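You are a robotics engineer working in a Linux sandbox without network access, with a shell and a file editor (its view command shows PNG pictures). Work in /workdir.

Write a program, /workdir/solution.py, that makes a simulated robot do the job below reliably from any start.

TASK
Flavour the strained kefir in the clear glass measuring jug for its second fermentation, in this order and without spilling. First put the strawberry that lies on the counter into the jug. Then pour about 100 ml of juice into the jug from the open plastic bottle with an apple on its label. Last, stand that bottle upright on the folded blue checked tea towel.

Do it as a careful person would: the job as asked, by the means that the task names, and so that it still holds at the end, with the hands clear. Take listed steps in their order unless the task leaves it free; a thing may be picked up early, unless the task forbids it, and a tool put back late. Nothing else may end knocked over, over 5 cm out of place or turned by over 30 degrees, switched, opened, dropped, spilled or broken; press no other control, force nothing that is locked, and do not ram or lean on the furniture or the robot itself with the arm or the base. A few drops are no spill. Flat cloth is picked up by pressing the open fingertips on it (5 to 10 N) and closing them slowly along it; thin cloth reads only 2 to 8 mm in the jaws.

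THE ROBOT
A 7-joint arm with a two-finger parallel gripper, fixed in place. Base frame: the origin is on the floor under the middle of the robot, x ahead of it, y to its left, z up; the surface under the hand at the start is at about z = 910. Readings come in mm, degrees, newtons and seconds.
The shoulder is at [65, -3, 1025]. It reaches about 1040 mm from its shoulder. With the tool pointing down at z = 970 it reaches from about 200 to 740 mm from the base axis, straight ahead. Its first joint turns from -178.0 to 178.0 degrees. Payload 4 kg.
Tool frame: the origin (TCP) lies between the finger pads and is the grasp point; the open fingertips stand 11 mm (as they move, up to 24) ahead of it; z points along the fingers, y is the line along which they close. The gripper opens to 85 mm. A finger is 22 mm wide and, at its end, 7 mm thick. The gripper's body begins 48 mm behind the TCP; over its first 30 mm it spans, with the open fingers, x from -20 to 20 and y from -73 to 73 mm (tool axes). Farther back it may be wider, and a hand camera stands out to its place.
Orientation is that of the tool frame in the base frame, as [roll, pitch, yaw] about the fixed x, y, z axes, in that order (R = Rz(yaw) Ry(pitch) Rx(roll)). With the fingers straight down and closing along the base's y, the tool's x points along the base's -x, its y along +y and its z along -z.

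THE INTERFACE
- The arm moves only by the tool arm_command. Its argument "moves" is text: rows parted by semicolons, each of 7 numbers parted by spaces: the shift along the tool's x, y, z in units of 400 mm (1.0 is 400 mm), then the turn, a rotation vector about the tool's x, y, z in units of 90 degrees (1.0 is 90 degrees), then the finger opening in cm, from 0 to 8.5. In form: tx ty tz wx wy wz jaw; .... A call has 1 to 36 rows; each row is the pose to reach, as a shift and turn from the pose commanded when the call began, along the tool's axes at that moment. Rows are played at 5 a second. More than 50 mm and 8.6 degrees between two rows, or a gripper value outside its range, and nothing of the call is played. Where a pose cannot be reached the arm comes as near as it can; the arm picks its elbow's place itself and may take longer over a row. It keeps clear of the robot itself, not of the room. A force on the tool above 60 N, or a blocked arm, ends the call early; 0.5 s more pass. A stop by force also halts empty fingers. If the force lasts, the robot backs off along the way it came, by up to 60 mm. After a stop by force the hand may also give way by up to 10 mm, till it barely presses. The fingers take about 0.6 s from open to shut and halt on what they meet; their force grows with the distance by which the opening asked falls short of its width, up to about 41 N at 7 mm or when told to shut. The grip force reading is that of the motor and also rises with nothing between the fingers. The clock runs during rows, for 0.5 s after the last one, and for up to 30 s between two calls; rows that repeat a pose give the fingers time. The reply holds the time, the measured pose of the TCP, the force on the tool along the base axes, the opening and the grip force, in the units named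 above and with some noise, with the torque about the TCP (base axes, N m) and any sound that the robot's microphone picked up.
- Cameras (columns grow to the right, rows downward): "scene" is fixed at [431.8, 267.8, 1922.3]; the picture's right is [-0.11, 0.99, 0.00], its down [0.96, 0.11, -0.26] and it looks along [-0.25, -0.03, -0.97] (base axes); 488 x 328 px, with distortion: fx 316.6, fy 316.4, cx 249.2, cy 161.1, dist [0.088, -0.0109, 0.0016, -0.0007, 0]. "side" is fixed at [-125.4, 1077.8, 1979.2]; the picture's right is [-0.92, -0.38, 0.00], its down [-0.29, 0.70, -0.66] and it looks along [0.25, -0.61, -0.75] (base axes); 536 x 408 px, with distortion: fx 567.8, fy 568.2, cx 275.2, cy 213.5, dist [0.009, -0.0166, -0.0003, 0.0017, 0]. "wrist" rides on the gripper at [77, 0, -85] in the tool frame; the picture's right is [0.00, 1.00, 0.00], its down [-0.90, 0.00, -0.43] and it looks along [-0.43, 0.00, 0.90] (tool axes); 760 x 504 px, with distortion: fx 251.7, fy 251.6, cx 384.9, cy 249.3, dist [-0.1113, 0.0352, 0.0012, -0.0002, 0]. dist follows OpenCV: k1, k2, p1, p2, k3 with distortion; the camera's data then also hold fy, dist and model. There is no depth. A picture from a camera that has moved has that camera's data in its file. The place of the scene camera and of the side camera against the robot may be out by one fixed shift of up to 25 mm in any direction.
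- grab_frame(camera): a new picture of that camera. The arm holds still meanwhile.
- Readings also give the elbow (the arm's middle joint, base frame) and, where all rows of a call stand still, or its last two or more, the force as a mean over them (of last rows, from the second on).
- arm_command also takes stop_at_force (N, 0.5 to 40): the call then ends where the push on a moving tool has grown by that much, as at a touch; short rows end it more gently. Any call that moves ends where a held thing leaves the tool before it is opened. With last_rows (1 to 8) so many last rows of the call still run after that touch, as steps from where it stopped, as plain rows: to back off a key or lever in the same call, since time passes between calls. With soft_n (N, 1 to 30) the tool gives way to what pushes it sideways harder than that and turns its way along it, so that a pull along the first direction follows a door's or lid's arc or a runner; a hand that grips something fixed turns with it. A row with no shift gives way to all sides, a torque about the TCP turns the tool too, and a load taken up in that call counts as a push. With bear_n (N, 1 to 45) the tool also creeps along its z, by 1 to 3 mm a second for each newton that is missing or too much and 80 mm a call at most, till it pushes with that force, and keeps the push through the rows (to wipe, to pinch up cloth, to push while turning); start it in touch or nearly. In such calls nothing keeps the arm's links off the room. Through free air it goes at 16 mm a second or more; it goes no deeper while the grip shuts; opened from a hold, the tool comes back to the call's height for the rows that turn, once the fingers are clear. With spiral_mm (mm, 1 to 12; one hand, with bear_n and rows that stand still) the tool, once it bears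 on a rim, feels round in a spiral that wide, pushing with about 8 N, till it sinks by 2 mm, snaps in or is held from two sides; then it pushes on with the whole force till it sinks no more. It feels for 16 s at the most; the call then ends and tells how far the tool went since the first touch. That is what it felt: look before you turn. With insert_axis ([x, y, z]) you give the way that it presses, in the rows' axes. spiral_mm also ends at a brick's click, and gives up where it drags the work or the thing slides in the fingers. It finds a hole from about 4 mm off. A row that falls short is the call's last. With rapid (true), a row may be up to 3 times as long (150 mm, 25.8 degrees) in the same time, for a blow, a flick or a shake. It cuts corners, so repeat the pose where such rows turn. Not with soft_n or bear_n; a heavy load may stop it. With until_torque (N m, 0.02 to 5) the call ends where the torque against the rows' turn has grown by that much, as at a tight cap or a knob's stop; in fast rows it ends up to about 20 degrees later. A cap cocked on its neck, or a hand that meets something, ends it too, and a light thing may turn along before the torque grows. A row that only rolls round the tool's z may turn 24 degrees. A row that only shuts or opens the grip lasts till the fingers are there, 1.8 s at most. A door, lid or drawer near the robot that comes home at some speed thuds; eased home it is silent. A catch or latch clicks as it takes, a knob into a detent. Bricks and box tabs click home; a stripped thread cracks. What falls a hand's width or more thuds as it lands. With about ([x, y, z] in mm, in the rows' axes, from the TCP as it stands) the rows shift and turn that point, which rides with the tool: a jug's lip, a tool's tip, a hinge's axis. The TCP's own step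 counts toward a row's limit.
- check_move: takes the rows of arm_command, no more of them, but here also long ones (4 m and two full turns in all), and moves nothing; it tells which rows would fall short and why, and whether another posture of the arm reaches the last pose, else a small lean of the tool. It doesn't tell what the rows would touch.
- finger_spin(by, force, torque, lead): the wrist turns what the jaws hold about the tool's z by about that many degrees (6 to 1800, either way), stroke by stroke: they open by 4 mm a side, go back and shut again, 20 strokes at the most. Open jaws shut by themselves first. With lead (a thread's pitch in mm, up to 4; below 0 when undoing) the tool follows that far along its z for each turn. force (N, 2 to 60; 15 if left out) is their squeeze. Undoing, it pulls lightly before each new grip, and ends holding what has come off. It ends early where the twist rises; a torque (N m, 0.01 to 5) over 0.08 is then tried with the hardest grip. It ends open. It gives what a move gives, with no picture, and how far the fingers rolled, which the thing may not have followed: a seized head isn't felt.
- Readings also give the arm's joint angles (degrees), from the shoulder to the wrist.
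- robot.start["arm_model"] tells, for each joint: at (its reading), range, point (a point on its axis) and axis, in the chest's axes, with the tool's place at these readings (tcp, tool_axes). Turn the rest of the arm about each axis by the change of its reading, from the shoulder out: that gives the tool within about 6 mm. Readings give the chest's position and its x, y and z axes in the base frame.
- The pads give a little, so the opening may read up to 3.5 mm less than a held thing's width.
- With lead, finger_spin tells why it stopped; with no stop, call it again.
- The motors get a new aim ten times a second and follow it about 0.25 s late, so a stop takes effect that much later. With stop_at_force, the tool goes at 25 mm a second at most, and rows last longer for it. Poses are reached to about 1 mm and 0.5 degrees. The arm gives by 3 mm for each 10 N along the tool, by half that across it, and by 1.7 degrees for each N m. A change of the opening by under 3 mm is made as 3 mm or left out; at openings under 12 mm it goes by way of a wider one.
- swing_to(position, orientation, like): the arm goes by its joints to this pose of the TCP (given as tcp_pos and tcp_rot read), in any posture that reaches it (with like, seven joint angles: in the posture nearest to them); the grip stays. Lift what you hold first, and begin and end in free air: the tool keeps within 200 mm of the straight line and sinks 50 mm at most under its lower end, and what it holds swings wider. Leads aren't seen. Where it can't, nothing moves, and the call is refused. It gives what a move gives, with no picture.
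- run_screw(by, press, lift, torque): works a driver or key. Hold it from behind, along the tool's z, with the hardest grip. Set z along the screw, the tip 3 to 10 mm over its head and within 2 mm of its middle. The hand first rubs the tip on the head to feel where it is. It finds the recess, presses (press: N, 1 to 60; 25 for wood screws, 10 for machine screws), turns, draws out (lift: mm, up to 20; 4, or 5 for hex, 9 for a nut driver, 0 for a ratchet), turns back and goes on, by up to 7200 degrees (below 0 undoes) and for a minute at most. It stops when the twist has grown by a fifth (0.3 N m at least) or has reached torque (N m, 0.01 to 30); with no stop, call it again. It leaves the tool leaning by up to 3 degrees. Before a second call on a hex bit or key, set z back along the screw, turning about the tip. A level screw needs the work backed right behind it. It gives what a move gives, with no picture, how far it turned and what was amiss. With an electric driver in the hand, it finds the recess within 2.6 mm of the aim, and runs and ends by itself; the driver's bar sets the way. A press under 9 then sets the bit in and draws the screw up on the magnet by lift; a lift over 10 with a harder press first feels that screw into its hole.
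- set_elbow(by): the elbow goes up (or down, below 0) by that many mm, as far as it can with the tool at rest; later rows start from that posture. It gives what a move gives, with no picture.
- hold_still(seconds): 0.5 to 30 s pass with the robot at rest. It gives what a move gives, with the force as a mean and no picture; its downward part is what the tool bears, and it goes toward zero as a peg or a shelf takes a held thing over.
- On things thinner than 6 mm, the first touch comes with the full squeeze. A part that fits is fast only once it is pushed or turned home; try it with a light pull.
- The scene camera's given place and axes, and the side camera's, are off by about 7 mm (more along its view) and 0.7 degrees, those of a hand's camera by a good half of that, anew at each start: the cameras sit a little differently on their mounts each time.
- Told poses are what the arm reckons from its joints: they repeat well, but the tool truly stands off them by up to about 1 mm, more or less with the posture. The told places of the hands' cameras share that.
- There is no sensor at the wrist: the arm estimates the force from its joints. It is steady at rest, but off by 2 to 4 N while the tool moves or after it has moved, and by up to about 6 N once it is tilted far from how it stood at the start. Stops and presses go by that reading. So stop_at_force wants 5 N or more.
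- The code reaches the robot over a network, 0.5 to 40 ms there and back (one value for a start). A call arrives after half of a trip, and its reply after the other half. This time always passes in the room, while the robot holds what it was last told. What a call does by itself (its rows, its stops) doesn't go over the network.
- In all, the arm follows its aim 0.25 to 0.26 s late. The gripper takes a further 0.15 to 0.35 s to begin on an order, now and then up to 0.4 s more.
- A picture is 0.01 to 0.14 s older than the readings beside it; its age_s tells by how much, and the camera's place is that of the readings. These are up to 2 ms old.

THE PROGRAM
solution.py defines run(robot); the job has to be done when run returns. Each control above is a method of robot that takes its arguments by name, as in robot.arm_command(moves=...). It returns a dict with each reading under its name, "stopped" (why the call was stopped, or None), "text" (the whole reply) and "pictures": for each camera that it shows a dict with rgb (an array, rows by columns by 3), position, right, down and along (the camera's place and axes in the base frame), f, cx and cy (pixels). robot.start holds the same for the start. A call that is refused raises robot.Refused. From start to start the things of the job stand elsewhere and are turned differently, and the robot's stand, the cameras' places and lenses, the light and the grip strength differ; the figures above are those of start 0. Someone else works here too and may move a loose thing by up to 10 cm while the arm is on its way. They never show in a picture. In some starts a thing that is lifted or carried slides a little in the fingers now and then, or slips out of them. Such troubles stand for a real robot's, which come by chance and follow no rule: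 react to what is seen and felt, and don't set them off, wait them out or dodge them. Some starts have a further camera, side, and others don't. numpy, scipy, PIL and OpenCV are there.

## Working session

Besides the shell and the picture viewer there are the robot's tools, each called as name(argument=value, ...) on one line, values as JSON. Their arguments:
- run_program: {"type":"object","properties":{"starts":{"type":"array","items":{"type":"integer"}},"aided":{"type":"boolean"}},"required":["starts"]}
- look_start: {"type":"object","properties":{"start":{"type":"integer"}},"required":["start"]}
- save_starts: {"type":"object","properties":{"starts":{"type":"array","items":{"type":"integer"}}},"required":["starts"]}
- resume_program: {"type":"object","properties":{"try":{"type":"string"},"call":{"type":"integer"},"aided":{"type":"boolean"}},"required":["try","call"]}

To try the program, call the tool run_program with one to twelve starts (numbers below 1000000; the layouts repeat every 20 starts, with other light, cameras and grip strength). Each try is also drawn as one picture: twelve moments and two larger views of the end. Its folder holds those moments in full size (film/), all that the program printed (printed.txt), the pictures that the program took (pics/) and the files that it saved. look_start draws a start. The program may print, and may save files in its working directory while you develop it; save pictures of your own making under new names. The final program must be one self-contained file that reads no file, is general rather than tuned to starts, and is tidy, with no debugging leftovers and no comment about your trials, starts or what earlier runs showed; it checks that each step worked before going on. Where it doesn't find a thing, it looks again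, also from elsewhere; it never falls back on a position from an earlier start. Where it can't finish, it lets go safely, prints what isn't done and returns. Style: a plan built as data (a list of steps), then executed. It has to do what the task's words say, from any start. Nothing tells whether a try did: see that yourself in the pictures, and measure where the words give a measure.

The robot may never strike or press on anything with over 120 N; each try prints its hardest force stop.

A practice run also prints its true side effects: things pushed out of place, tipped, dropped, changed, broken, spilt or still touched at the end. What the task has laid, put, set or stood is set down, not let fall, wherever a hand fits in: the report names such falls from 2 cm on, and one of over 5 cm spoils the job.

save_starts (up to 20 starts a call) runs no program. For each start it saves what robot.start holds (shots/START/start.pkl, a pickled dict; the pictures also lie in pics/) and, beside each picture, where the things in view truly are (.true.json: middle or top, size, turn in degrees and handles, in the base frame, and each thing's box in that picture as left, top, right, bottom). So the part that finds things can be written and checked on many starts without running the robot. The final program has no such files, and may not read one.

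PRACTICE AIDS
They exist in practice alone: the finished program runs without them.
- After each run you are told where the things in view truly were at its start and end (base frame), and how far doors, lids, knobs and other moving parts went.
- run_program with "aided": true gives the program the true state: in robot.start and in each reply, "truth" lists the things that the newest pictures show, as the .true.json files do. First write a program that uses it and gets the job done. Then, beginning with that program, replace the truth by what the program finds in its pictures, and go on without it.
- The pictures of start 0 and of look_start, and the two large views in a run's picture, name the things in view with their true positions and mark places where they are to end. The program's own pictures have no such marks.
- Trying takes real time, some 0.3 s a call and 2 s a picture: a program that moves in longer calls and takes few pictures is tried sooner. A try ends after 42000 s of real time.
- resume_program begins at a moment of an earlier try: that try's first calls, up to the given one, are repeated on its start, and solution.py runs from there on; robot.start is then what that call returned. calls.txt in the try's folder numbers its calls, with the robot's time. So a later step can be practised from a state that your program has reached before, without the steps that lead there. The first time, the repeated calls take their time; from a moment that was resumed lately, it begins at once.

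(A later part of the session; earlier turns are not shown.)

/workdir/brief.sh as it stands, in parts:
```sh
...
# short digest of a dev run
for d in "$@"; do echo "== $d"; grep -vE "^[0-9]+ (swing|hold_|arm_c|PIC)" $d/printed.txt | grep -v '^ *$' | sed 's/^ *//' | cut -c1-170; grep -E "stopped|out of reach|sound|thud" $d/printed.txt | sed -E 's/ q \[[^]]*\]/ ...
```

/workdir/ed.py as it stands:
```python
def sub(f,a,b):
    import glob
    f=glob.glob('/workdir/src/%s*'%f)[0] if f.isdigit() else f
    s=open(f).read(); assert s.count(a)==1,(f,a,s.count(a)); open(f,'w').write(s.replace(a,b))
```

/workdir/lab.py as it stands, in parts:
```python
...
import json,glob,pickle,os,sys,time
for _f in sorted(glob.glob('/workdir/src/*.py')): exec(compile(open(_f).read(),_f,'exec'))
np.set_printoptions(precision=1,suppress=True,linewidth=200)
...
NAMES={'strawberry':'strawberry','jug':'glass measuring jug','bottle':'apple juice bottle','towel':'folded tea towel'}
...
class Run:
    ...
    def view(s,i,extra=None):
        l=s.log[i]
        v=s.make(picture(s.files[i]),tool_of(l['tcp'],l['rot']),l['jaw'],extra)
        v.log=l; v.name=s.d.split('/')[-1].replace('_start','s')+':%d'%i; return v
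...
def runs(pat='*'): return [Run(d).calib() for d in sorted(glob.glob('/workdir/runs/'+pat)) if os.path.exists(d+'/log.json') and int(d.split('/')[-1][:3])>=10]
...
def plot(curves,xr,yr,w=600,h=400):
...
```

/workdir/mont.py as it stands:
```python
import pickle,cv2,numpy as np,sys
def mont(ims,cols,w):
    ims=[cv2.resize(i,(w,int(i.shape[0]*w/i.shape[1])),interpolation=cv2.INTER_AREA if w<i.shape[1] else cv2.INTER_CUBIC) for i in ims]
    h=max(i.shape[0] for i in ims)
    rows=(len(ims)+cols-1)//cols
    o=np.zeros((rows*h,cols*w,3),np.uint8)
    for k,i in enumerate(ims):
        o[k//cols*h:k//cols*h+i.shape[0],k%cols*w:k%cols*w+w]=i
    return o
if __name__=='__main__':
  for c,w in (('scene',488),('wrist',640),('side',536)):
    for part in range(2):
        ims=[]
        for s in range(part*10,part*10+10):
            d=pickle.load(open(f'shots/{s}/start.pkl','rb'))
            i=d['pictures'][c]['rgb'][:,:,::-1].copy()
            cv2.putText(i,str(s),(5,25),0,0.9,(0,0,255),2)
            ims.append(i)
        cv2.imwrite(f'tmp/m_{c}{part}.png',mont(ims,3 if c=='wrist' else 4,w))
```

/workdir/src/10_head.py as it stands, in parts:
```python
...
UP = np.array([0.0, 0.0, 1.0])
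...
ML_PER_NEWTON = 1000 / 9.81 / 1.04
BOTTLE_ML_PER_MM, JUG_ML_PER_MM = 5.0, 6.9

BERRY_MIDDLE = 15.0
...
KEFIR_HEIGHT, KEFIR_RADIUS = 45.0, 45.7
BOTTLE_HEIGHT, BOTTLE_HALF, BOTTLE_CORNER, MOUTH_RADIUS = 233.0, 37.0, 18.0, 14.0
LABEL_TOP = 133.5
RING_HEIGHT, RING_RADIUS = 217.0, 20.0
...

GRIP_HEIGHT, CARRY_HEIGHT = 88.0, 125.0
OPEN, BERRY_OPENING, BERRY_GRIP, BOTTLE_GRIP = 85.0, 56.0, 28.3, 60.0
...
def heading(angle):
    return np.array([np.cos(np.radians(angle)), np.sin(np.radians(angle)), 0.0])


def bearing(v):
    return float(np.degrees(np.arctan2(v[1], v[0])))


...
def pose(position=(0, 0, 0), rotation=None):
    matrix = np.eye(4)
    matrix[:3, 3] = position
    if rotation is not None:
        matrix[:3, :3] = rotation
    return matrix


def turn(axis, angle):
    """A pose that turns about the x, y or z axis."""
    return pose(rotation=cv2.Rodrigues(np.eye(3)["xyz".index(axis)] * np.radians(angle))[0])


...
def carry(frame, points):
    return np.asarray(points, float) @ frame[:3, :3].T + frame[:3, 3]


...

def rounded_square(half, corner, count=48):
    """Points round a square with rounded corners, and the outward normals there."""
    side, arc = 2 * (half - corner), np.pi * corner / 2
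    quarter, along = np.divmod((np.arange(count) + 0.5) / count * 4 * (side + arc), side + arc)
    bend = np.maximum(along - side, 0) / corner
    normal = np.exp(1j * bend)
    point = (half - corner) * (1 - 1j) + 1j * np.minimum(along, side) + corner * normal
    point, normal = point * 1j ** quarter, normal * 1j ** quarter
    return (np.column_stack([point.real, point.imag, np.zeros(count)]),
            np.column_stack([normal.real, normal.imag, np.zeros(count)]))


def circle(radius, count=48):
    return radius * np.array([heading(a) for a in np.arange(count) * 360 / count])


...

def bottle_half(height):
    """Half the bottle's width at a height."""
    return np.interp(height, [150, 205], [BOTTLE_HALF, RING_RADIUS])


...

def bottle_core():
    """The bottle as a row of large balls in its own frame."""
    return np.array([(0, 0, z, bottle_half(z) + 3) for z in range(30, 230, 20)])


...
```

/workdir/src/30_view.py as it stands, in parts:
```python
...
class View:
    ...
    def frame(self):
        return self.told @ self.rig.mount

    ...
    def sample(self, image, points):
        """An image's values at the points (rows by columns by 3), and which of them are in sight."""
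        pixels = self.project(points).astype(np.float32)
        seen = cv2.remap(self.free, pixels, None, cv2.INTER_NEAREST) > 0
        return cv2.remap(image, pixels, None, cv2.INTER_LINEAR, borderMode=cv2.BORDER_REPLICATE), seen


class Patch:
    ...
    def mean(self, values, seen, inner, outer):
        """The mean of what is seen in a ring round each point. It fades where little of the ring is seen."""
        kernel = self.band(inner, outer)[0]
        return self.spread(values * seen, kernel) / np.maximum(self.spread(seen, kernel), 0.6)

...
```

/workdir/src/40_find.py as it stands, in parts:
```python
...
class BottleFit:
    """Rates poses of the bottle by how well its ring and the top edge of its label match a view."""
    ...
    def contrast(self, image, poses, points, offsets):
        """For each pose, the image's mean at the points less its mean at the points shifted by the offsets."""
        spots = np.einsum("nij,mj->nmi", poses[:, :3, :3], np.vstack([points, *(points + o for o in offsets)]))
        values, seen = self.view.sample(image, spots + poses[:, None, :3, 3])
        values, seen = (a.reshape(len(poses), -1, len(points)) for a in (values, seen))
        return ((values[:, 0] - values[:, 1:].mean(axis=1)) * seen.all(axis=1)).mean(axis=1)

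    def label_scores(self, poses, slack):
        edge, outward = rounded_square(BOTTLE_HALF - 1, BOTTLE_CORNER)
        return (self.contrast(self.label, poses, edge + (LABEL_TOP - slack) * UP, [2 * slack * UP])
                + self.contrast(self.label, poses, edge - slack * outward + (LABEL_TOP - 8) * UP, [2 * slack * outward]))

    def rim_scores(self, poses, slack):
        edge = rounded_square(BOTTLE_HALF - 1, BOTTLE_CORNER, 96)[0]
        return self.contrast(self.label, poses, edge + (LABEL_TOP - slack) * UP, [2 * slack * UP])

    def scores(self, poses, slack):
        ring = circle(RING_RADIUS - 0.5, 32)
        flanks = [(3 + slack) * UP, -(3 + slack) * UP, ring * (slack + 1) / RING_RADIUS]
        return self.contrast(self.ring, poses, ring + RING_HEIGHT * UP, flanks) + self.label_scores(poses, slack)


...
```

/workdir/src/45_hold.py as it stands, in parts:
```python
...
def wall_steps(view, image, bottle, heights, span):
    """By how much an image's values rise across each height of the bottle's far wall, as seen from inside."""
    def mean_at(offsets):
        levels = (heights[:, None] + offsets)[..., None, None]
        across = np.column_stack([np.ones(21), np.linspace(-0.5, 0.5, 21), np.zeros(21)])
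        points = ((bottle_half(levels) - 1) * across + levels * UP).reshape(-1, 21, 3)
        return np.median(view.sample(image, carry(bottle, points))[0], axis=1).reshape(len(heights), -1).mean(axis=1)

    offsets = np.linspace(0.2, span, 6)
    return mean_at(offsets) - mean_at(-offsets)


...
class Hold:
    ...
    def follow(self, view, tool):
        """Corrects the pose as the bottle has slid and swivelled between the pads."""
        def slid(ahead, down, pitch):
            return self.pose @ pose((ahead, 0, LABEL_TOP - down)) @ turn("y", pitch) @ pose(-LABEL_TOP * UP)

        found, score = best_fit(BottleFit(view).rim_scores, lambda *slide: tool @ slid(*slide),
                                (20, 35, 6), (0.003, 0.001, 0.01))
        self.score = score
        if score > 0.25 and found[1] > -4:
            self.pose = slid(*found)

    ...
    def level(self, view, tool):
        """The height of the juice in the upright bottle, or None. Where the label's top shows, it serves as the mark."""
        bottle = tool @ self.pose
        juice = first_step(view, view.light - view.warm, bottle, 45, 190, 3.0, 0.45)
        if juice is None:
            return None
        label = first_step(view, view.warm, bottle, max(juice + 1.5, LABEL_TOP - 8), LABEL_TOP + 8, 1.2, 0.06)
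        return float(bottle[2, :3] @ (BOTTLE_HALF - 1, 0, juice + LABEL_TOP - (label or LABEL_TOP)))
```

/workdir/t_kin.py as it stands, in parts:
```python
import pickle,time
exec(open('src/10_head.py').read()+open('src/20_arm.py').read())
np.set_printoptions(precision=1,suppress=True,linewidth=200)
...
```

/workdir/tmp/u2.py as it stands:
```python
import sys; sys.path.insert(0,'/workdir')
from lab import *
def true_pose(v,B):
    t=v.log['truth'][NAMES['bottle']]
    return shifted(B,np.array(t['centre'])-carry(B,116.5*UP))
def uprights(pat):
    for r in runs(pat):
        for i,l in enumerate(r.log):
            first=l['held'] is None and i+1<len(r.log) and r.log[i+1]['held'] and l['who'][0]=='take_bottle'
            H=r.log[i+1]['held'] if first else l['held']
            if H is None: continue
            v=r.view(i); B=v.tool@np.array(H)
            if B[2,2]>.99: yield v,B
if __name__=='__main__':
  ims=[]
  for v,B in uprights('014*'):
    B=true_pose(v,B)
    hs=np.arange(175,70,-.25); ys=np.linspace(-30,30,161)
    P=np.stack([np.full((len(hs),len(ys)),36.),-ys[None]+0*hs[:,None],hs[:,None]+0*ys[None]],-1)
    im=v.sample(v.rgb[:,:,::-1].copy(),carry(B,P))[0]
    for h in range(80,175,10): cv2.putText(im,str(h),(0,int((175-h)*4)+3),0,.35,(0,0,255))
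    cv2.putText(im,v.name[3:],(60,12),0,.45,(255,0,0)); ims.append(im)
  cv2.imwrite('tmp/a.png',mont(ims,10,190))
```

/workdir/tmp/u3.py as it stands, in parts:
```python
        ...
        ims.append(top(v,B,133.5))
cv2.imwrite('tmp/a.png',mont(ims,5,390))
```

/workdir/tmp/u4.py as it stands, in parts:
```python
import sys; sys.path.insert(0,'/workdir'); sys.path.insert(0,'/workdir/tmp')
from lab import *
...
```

```bash
cd /workdir; cat > tmp/u5.py <<'E'
import sys; sys.path.insert(0,'/workdir'); sys.path.insert(0,'/workdir/tmp')
from lab import *
ims=[]
for pat,i in (('014_start8',11),('014_start8',12),('014_start8',13),('014_start16',12),('014_start1',12),('014_start8',10)):
    r=runs(pat)[0]; v=r.view(i); t=v.log['truth'][NAMES['bottle']]
    c=np.array(t['centre'])*(1,1,0)+910*UP
    B=pose(c)@turn('z',bearing(c-v.place))
    S=4; zs=np.arange(245,-5,-1/S); ys=np.arange(48,-48,-1/S)
    P=np.stack([np.zeros((len(zs),len(ys))),ys[None]+0*zs[:,None],zs[:,None]+0*ys[None]],-1)
    im=v.sample(v.rgb[:,:,::-1].copy(),carry(B,P))[0]
    for z in range(0,245,10):
        cv2.putText(im,str(z),(0,int((245-z)*S)+3),0,.35,(0,0,255))
        for y in range(-40,41,10): cv2.circle(im,(int((48-y)*S),int((245-z)*S)),1,(255,0,0),-1)
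    cv2.putText(im,v.name[3:],(60,12),0,.45,(255,0,0)); ims.append(im)
cv2.imwrite('tmp/a.png',mont(ims,6,330))
E
python3 tmp/u5.py
```

```text
(no output)
```

View /workdir/tmp/a.png

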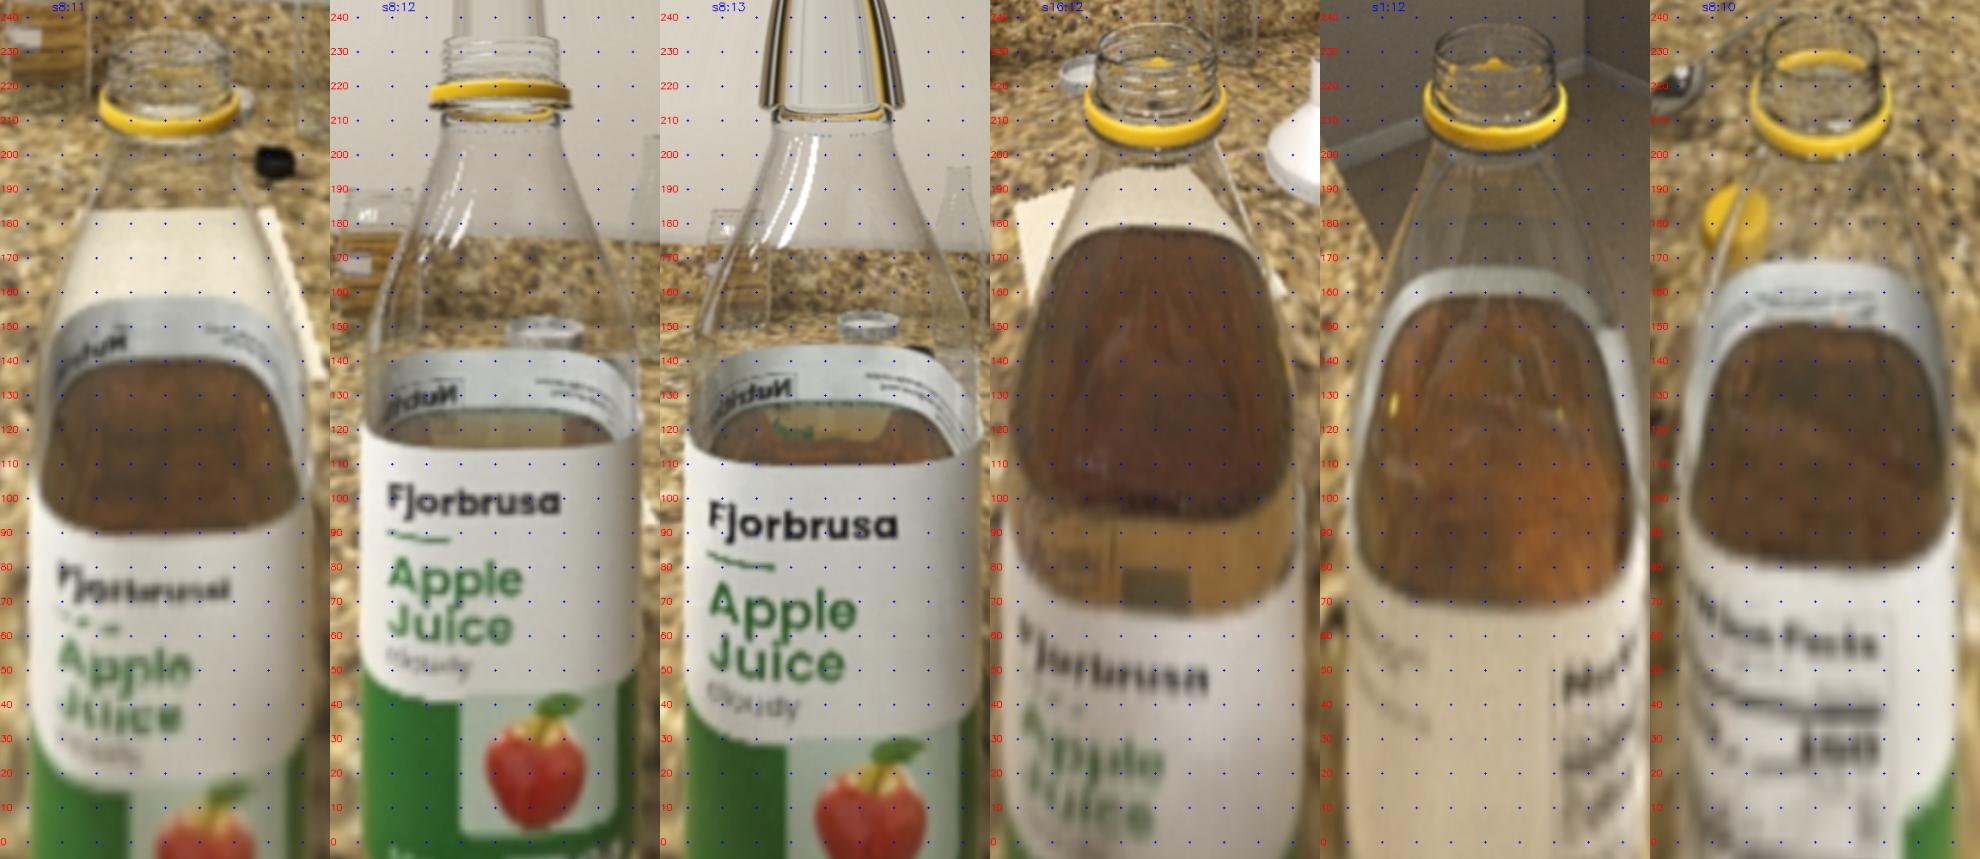

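```bash
cd /workdir; for s in 1 8; do grep -E "meter|GAUGE|pour" runs/014_start$s/printed.txt | sed -E 's/ q \[[^]]*\]//; s/_run_code//; s/_run_module_as_main//' | awk '{print $1,$2,$5,$10,$11,$12}' | tr '\n' '|' | cut -c1-3000; echo; grep GAUGE runs/014_start$s/printed.txt; done; head -30 runs/014_start8/calls.txt | cut -c1-200; ls runs/014_start8
```

```text
61 arm_c 95.0 [-1.3, -0.1, -6.4]|62 PIC pour   |63 arm_c 98.6 [-2.8, 0.0, -7.4]|64 PIC    |65 arm_c 99.5 [-2.1, 1.8, -5.7]|66 hold_ 100.5 [-2.15, 1.82, -5.53]|67 hold_ 101.5 [-2.15, 1.82, -5.54]|68 hold_ 102.5 [-2.16, 1.8, -5.54]|69 arm_c 103.3 [-2.6, 0.3, -7.0]|70 hold_ 104.3 [-2.68, 0.09, -6.56]|71 hold_ 105.3 [-2.7, 0.08, -6.54]|72 hold_ 106.3 [-2.69, 0.09, -6.57]|73 arm_c 107.1 [-2.0, -0.1, -5.8]|74 hold_ 108.1 [-2.01, 0.05, -5.8]|75 hold_ 109.1 [-2.04, 0.04, -5.79]|76 hold_ 110.2 [-2.05, 0.03, -5.79]|77 arm_c 110.8 [-2.2, 0.6, -6.6]|78 hold_ 111.8 [-2.11, 0.73, -6.55]|79 hold_ 112.8 [-2.12, 0.74, -6.49]|80 hold_ 113.8 [-2.1, 0.73, -6.45]|81 hold_ 114.8 [-2.1, 0.75, -6.42]|82 arm_c 115.6 [-2.0, 0.6, -4.9]|83 hold_ 116.6 [-1.98, 0.48, -4.87]|84 hold_ 117.6 [-1.97, 0.5, -4.72]|85 hold_ 118.6 [-1.98, 0.48, -4.61]|86 hold_ 119.6 [-1.97, 0.48, -4.52]|87 hold_ 120.6 [-1.97, 0.47, -4.44]|88 hold_ 121.6 [-1.96, 0.46, -4.36]|89 hold_ 122.6 [-1.94, 0.47, -4.29]|90 hold_ 123.6 [-1.94, 0.45, -4.25]|91 hold_ 124.6 [-1.96, 0.45, -4.22]|92 hold_ 125.6 [-1.96, 0.45, -4.21]|93 hold_ 126.6 [-1.97, 0.46, -4.18]|GAUGE 100.78473923439157    |94 arm_c 128.9 [-2.9, 0.7, -5.5]|95 arm_c 131.8 [-1.8, -0.2, -5.9]|96 hold_ 134.3 [-1.88, 0.43, -6.82]|97 PIC    |

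   GAUGE 100.78473923439157 (np.float64(72.4), 93.4)
58 arm_c 90.5 [-0.3, 0.1, -9.1]|59 PIC pour   |60 arm_c 94.0 [-2.4, 0.3, -8.4]|61 PIC    |62 arm_c 94.8 [-0.6, 0.5, -8.9]|63 hold_ 95.8 [-0.85, 0.51, -9.21]|64 hold_ 96.8 [-0.86, 0.57, -9.19]|65 hold_ 97.8 [-0.85, 0.55, -9.19]|66 arm_c 98.5 [-0.9, -0.8, -10.5]|67 hold_ 99.5 [-0.9, -0.73, -10.46]|68 hold_ 100.5 [-0.92, -0.74, -10.48]|69 hold_ 101.5 [-0.91, -0.75, -10.51]|70 arm_c 102.3 [0.0, 0.3, -11.4]|71 hold_ 103.3 [0.01, 0.28, -11.53]|72 hold_ 104.3 [0.02, 0.27, -11.51]|73 hold_ 105.3 [0.0, 0.29, -11.51]|74 arm_c 106.0 [-0.4, -0.4, -10.7]|75 hold_ 107.0 [-0.32, -0.45, -10.57]|76 hold_ 108.0 [-0.31, -0.46, -10.51]|77 hold_ 109.0 [-0.33, -0.46, -10.42]|78 hold_ 110.0 [-0.32, -0.45, -10.35]|79 hold_ 111.0 [-0.32, -0.45, -10.3]|80 hold_ 112.0 [-0.33, -0.47, -10.26]|81 hold_ 113.0 [-0.34, -0.47, -10.23]|82 arm_c 113.7 [0.0, -1.6, -10.6]|83 hold_ 114.7 [0.03, -1.59, -10.46]|84 hold_ 115.7 [0.05, -1.61, -10.32]|85 hold_ 116.7 [0.04, -1.61, -10.21]|86 hold_ 117.7 [0.06, -1.61, -10.15]|87 hold_ 118.7 [0.04, -1.62, -10.07]|GAUGE 97.4525601819179    |88 arm_c 121.2 [-2.7, 0.9, -8.2]|89 arm_c 124.1 [-1.8, 0.6, -10.2]|90 hold_ 126.7 [-1.42, 0.89, -10.35]|91 PIC    |

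   GAUGE 97.4525601819179 (np.float64(74.55), 95.55)
1 2.5 s swing_to
2 5.0 s swing_to
3 7.4 s swing_to
4 7.4 s grab_frame
5 9.6 s swing_to
6 9.6 s grab_frame
7 12.6 s swing_to
8 12.6 s grab_frame
9 14.8 s swing_to
10 14.8 s grab_frame
11 20.5 s arm_command
12 24.3 s swing_to
13 27.3 s swing_to
14 27.3 s grab_frame
15 29.8 s swing_to
16 30.5 s arm_command
17 30.5 s grab_frame
18 32.1 s arm_command
19 32.1 s grab_frame
20 33.8 s arm_command
21 35.1 s arm_command
22 36.5 s arm_command
23 38.0 s arm_command
24 39.4 s arm_command
25 40.8 s arm_command
26 42.4 s arm_command
27 44.5 s arm_command
28 47.5 s swing_to
29 48.2 s arm_command
30 48.2 s grab_frame
calls.txt
film
film.png
log.json
pics
printed.txt
rig.pkl
solution.py
```

```bash
cd /workdir; cat > tmp/geo.py <<'E'
import numpy as np
def cells(a=35.7,n0=3.35,bottom=3):
    g=np.arange(-36,37,1.5); z=np.arange(bottom+.75,233,1.5); rs=np.random.RandomState(0)
    X,Y,Z=np.meshgrid(g,g,z,indexing='ij'); X,Y,Z=(A+rs.uniform(-.75,.75,A.shape) for A in (X,Y,Z))
    half=np.interp(Z,[0,143,155,170,207,233],[a,a,a-1.5,29.2,15,15]); n=np.interp(Z,[143,200],[n0,2])
    ins=np.abs(X/half)**n+np.abs(Y/half)**n<1
    return Y[ins],Z[ins],1.5**3/1000
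if __name__=='__main__':
  for n0 in (3.35,2):
    Y,Z,dv=cells(n0=n0)
    print('n',n0,'V(level)',{h:round((Z<h).sum()*dv) for h in (80,90,100,110,120,130,140,150,160,170,180,233)})
    for th in (55,60,65,68,70,72,74,76,78,80,82,84,86,88,90):
        c,s=np.cos(np.radians(th)),np.sin(np.radians(th)); H=(Z-233)*c-(Y-15)*s
        V=(H<0).sum()*dv; A=((H<3).sum()*dv-V)/3
        print(th,'V %.0f level %.1f A %.1f'%(V,np.sort(Z)[int(V/dv)],A))
E
python3 tmp/geo.py
```

```text
n 3.35 V(level) {80: 354, 90: 400, 100: 446, 110: 492, 120: 538, 130: 584, 140: 630, 150: 675, 160: 716, 170: 749, 180: 775, 233: 829}
55 V 811 level 207.3 A 1.8
60 V 799 level 194.2 A 3.3
65 V 774 level 179.8 A 5.0
68 V 752 level 170.9 A 6.1
70 V 733 level 164.8 A 6.9
72 V 709 level 158.1 A 8.0
74 V 679 level 150.8 A 9.3
76 V 639 level 142.0 A 11.0
78 V 586 level 130.4 A 13.0
80 V 524 level 116.9 A 13.7
82 V 460 level 103.0 A 13.9
84 V 396 level 89.1 A 13.8
86 V 332 level 75.3 A 13.7
88 V 269 level 61.5 A 13.5
90 V 207 level 47.9 A 13.3
n 2 V(level) {80: 308, 90: 348, 100: 388, 110: 429, 120: 469, 130: 509, 140: 549, 150: 588, 160: 624, 170: 654, 180: 678, 233: 731}
55 V 714 level 207.7 A 1.8
60 V 703 level 196.1 A 2.9
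65 V 683 level 182.7 A 4.3
68 V 664 level 174.0 A 5.4
70 V 649 level 168.0 A 6.1
72 V 629 level 161.4 A 7.1
74 V 603 level 154.1 A 8.2
76 V 570 level 145.4 A 9.7
78 V 525 level 134.2 A 11.7
80 V 470 level 120.4 A 12.8
82 V 409 level 105.2 A 13.5
84 V 347 level 89.7 A 13.6
86 V 284 level 73.9 A 13.5
88 V 222 level 58.4 A 13.1
90 V 163 level 43.7 A 12.5
```

```bash
cd /workdir
cat > tmp/u6.py <<'E'
import sys; sys.path.insert(0,'/workdir'); sys.path.insert(0,'/workdir/tmp')
from lab import *
from u2 import *
ims=[]
for v,B in uprights('01*'):
    B=true_pose(v,B)
    hs=np.arange(60,175,.25); ys=np.linspace(-16,16,17)
    xs=36*(1-np.abs(ys/36)**3.35)**(1/3.35)
    P=np.stack([xs[None]+0*hs[:,None],ys[None]+0*hs[:,None],hs[:,None]+0*ys[None]],-1)
    f=lambda im: np.median(v.sample(im,carry(B,P))[0],axis=1)
    ims.append(plot([(hs,f(v.warm),v.name[1:]),(hs,f(v.red)),(hs,f(v.light)-4.5)],(70,170),(-1.25,1.25),400,260))
print(len(ims))
cv2.imwrite('tmp/a.png',mont(ims,5,400))
E
python3 tmp/u6.py; ls runs/010_start0 runs/011_start9
```

```text
runs/010_start0:
calls.txt
film
film.png
log.json
pics
printed.txt
rig.pkl
solution.py

runs/011_start9:
calls.txt
film
film.png
log.json
pics
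printed.txt
rig.pkl
solution.pyTraceback (most recent call last):
  File "/workdir/tmp/u6.py", line 5, in <module>
    for v,B in uprights('01*'):
               ~~~~~~~~^^^^^^^
  File "/workdir/tmp/u2.py", line 7, in uprights
    for r in runs(pat):
             ~~~~^^^^^
  File "/workdir/lab.py", line 37, in runs
    def runs(pat='*'): return [Run(d).calib() for d in sorted(glob.glob('/workdir/runs/'+pat)) if os.path.exists(d+'/log.json') and int(d.split('/')[-1][:3])>=10]
                               ~~~~~~~~~~~~^^
  File "/workdir/lab.py", line 26, in calib
    else: calibrate(s.rig,s.survey()); pickle.dump(s.rig.__dict__,open(f,'wb'))
          ~~~~~~~~~^^^^^^^^^^^^^^^^^^
  File "/workdir/src/35_calib.py", line 34, in calibrate
    raise Setback("the counter is not in view")
lab.Setback: the counter is not in view
```

View /workdir/tmp/a.png

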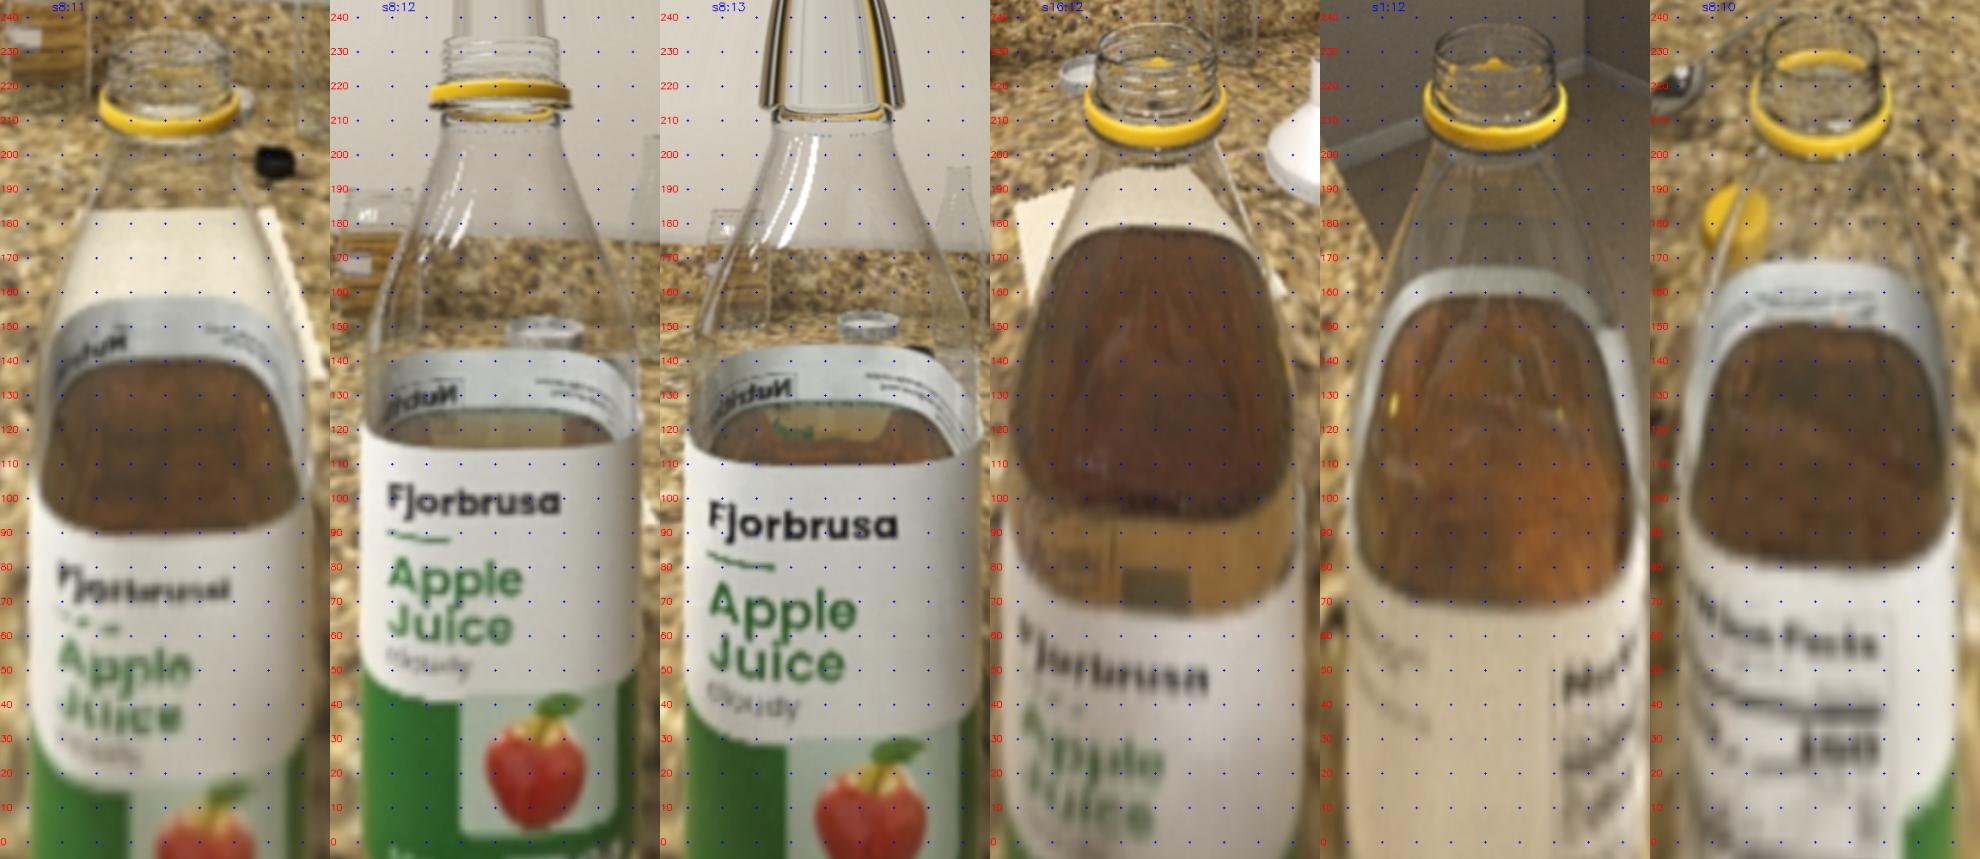

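```bash
cd /workdir; sed -i "s/if os.path.exists(d+'\/log.json') and int(d.split('\/')\[-1\]\[:3\])>=10\]/if os.path.exists(d+'\/log.json') and int(d.split('\/')[-1][:3])>=10 and 'survey' in open(d+'\/log.json').read()]/" lab.py; python3 tmp/u6.py
```

```text
34
```

View /workdir/tmp/a.png

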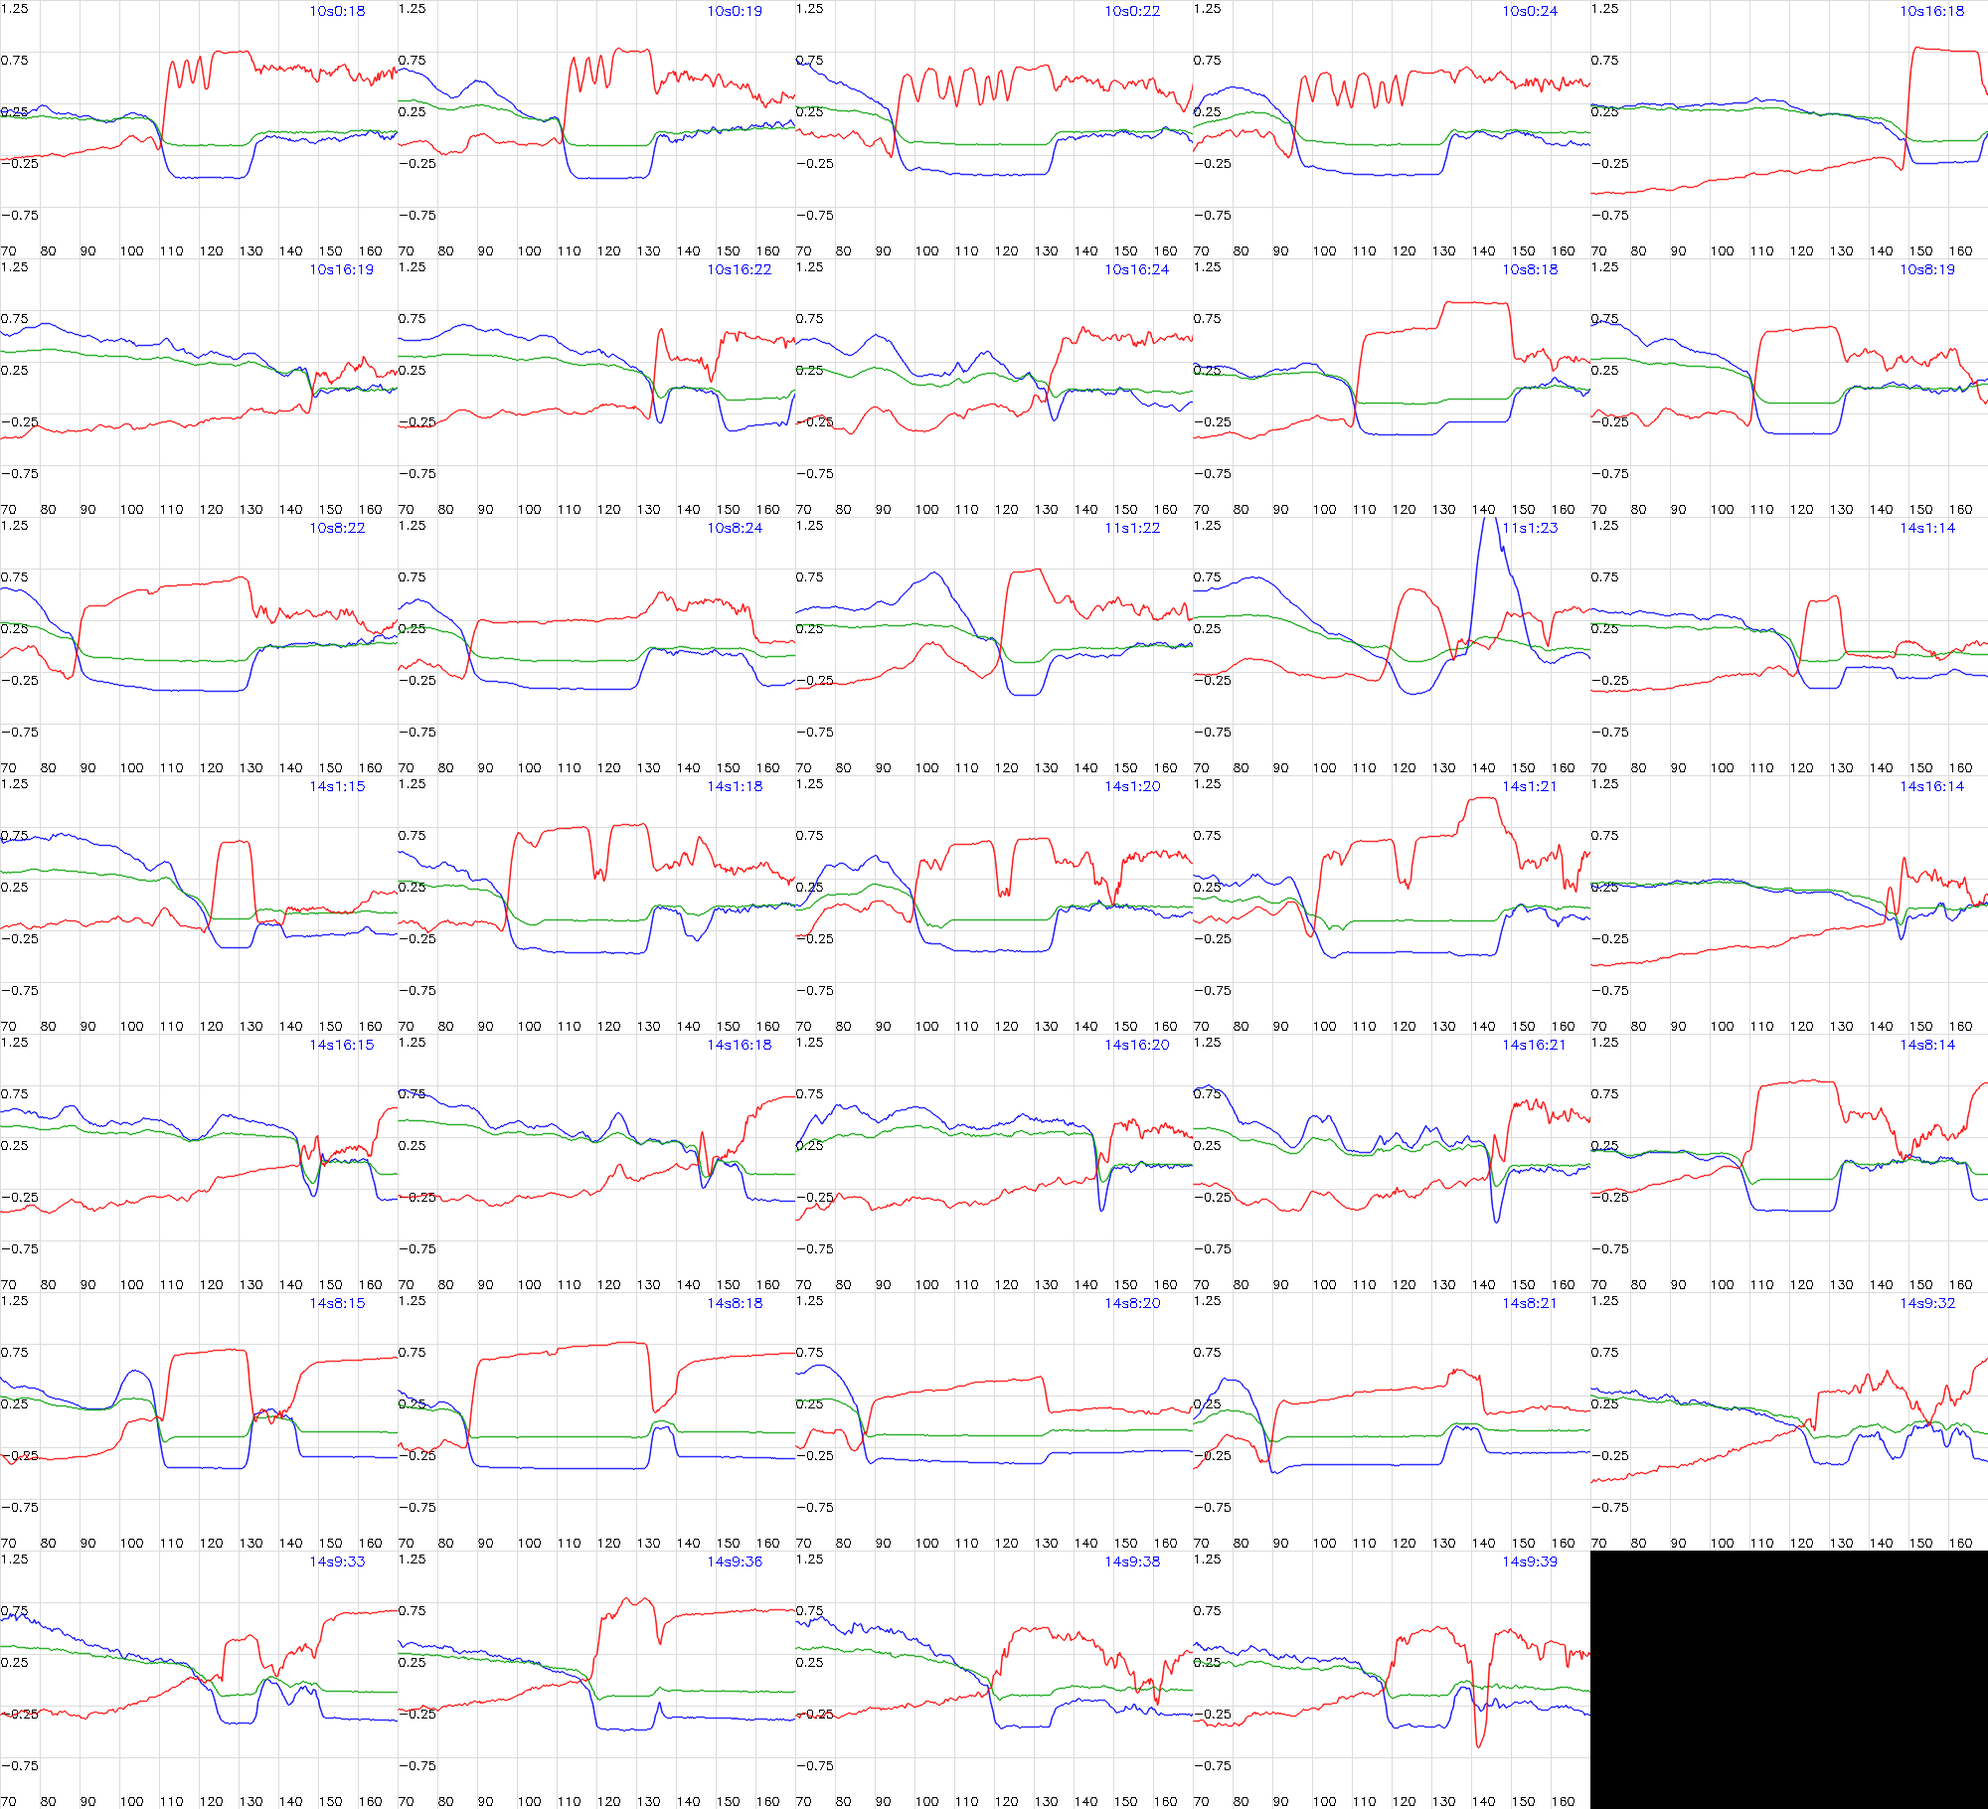

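```bash
cd /workdir; cp -r src src_bak1; python3 - <<'E'
from ed import sub
import re
s=open('src/10_head.py').read()
a=s.index('def rounded_square'); b=s.index('def circle')
s=s[:a]+s[b:]
a=s.index('def bottle_half'); b=s.index('def bottle_core')
s=s[:a]+'''def bottle_shape(height):
    """The bottle's section is a superellipse: half its width at a height, and its exponent."""
    return (np.interp(height, [143, 155, 170, 207], [BOTTLE_HALF, 35, 30, 16]),
            np.interp(height, [143, 200], [3.35, 2]))


def bottle_wall(height, ways):
    """Points of the bottle's wall at a height, in level directions. Its frame has the origin under its middle."""
    half, power = bottle_shape(height)
    return half * ways / (np.abs(ways) ** power).sum(axis=-1, keepdims=True) ** (1 / power) + height * UP


def bottle_balls():
    """The bottle's skin as small balls in its own frame."""
    points = np.vstack([bottle_wall(z, circle(1, 16)) for z in np.linspace(0, BOTTLE_HEIGHT, 20)])
    return np.column_stack([points, np.full(len(points), 3.0)])


'''+s[b:]
s=s.replace('bottle_half(z) + 3','bottle_shape(z)[0] + 5')
s=s.replace('''BOTTLE_HEIGHT, BOTTLE_HALF, BOTTLE_CORNER, MOUTH_RADIUS = 233.0, 37.0, 18.0, 14.0''','''BOTTLE_HEIGHT, BOTTLE_HALF, MOUTH_RADIUS = 233.0, 36.5, 15.0''')
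s=s.replace('''BOTTLE_ML_PER_MM, JUG_ML_PER_MM = 5.0, 6.9
''','''JUG_ML_PER_MM = 6.9
''')
s=s.replace('GRIP_HEIGHT, CARRY_HEIGHT = 88.0, 125.0','GRIP_HEIGHT, CARRY_HEIGHT, SAFE_TILT = 88.0, 125.0, 45.0')
open('src/10_head.py','w').write(s)

sub('40','''        edge, outward = rounded_square(BOTTLE_HALF - 1, BOTTLE_CORNER)
        return (self.contrast(self.label, poses, edge + (LABEL_TOP - slack) * UP, [2 * slack * UP])
                + self.contrast(self.label, poses, edge - slack * outward + (LABEL_TOP - 8) * UP, [2 * slack * outward]))

    def rim_scores(self, poses, slack):
        edge = rounded_square(BOTTLE_HALF - 1, BOTTLE_CORNER, 96)[0]
        return self.contrast(self.label, poses, edge + (LABEL_TOP - slack) * UP, [2 * slack * UP])
''','''        return self.contrast(self.label, poses, bottle_wall(LABEL_TOP, circle(1, 72)) - slack * UP, [2 * slack * UP])
''')
sub('40','''        return self.contrast(self.ring, poses, ring + RING_HEIGHT * UP, flanks) + self.label_scores(poses, slack)
''','''        outward = circle(slack)
        return (self.contrast(self.ring, poses, ring + RING_HEIGHT * UP, flanks) + self.label_scores(poses, slack)
                + self.contrast(self.label, poses, bottle_wall(LABEL_TOP - 8, outward) - outward, [2 * outward]))
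''')
sub('45','''        levels = (heights[:, None] + offsets)[..., None, None]
        across = np.column_stack([np.ones(21), np.linspace(-0.5, 0.5, 21), np.zeros(21)])
        points = ((bottle_half(levels) - 1) * across + levels * UP).reshape(-1, 21, 3)
        return np.median(view.sample(image, carry(bottle, points))[0], axis=1).reshape(len(heights), -1).mean(axis=1)
''','''        points = bottle_wall((heights[:, None] + offsets).reshape(-1, 1, 1), ways)
        return np.median(view.sample(image, carry(bottle, points))[0], axis=1).reshape(len(heights), -1).mean(axis=1)

    ways = np.array([heading(angle) for angle in np.linspace(-27, 27, 21)])''')
sub('45','''21)])
    offsets = np.linspace''','''21)])
    offsets = np.linspace''')
sub('45','BottleFit(view).rim_scores','BottleFit(view).label_scores')
sub('45','view.light - view.warm, bottle, 45, 190, 3.0, 0.45','view.light - 3 * view.red, bottle, 45, 175, 3.0, 0.4')
sub('45','(BOTTLE_HALF - 1, 0, juice','(BOTTLE_HALF, 0, juice')
E
cat src/45*; cat tmp/t7.py; cat tmp/t5.py
```

```text
# ---------------------------------------------------------------- the bottle in the hand

def wall_steps(view, image, bottle, heights, span):
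    """By how much an image's values rise across each height of the bottle's far wall, as seen from inside."""
    def mean_at(offsets):
        points = bottle_wall((heights[:, None] + offsets).reshape(-1, 1, 1), ways)
        return np.median(view.sample(image, carry(bottle, points))[0], axis=1).reshape(len(heights), -1).mean(axis=1)

    ways = np.array([heading(angle) for angle in np.linspace(-27, 27, 21)])
    offsets = np.linspace(0.2, span, 6)
    return mean_at(offsets) - mean_at(-offsets)


def first_step(view, image, bottle, low, high, span, least):
    """The lowest height of the far wall where an image's values step up by so much, or None."""
    heights = np.arange(low, high, 0.25)
    steps = wall_steps(view, image, bottle, heights, span) if len(heights) else np.zeros(0)
    if not (steps > least).any():
        return None
    first = np.argmax(steps > least)
    return heights[first + np.argmax(steps[first:first + int(6 * span)])]


class Hold:
    """How the bottle sits in the fingers, by its label's top edge. The first view shows it standing at a known pose."""

    def __init__(self, view, tool, bottle):
        self.pose = np.linalg.inv(tool) @ bottle

    def follow(self, view, tool):
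        """Corrects the pose as the bottle has slid and swivelled between the pads."""
        def slid(ahead, down, pitch):
            return self.pose @ pose((ahead, 0, LABEL_TOP - down)) @ turn("y", pitch) @ pose(-LABEL_TOP * UP)

        found, score = best_fit(BottleFit(view).label_scores, lambda *slide: tool @ slid(*slide),
                                (20, 35, 6), (0.003, 0.001, 0.01))
        self.score = score
        if score > 0.25 and found[1] > -4:
            self.pose = slid(*found)

    def is_firm(self):
        """Whether the pads still lie on the flat faces, near the bottle's middle of mass."""
        ahead, _, height = np.linalg.inv(self.pose)[:3, 3]
        return abs(ahead) < 24 and height < GRIP_HEIGHT + 25

    def level(self, view, tool):
        """The height of the juice in the upright bottle, or None. Where the label's top shows, it serves as the mark."""
        bottle = tool @ self.pose
        juice = first_step(view, view.light - 3 * view.red, bottle, 45, 175, 3.0, 0.4)
        if juice is None:
            return None
        label = first_step(view, view.warm, bottle, max(juice + 1.5, LABEL_TOP - 8), LABEL_TOP + 8, 1.2, 0.06)
        return float(bottle[2, :3] @ (BOTTLE_HALF, 0, juice + LABEL_TOP - (label or LABEL_TOP)))
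import sys; sys.path.insert(0,'/workdir')
from lab import *
for r in runs(sys.argv[1] if len(sys.argv)>1 else '01[01]*'):
    out=[]
    for i,l in enumerate(r.log):
        if l.get('held') is None and l.get('carried')!='bottle' and ('take_bottle' in l['who'] or 'grasp_bottle' in l['who']) and l['jaw']>80:
            v=r.view(i); p,yaw=truth_thing(l['truth'],'bottle')
            f=track_bottle(v,Thing(p+(3,-3,0),yaw+3)); g=track_bottle(v,Thing(p+(3,-3,0),yaw+30))
            out.append('%d%s '%(i,l['who'][0][0])+(' '.join('%.0f'%x for x in (*(f.place-p)[:2],(f.yaw-yaw+45)%90-45)) if f else 'NONE')+(' (%.0f)'%((g.yaw-yaw+45)%90-45) if g else ''))
    print(r.d[-12:],' | '.join(out))
import sys; sys.path.insert(0,'/workdir')
from lab import *
def mk(d,src):
    r=Run('/workdir/runs/'+d); r.rig=runs(src)[0].rig; n=len(r.log); r.files=sorted(glob.glob(r.d+'/pics/*wrist.png'))[-n:]; return r
S=[(r,range(18,25)) for r in runs('010*')]+[(runs('011_start1')[0],range(22,25)),(mk('012_start1','011_start1'),range(4)),(mk('013_start1','011_start1'),range(3))]
ims=[]
for r,I in S:
    v=r.view(I[0])
    c=np.array(v.log['truth']['apple juice bottle']['centre']); B=pose([c[0],c[1],910])@turn('z',bearing(v.tool[:3,2]))
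    h=Hold(v,v.tool,B); h0=h.pose.copy()
    for i in I:
        v=r.view(i); t0=time.time(); h.follow(v,v.tool); B=v.tool@h.pose;  lev=h.level(v,v.tool) if B[2,2]>.97 else None
        t=v.log['truth']['apple juice bottle']; c=carry(np.linalg.inv(B),t['centre'])-116.5*UP
        print(v.name,'score %.2f'%h.score,'level',lev and round(lev,1),'err',c,'tilt %.1f'%np.degrees(np.arccos(min(1,B[2,2]))),t['tilt'],'pitch %.1f'%np.degrees(np.arcsin((np.linalg.inv(h0)@h.pose)[0,2])),'%.2fs'%(time.time()-t0))
        im=cv2.cvtColor((label_colour(v)*255*(.4+.6*v.free)).astype(np.uint8),cv2.COLOR_GRAY2BGR)
        for p in v.project(carry(B,rounded_square(36,18,48)[0]+LABEL_TOP*UP)): cv2.circle(im,tuple(np.round(p).astype(int)),1,(0,0,255),-1)
        im=im[130:450,235:535].copy(); cv2.putText(im,v.name,(5,15),0,.6,(0,255,0),2); ims.append(im)
cv2.imwrite('tmp/a.png',mont(ims,7,280))
```

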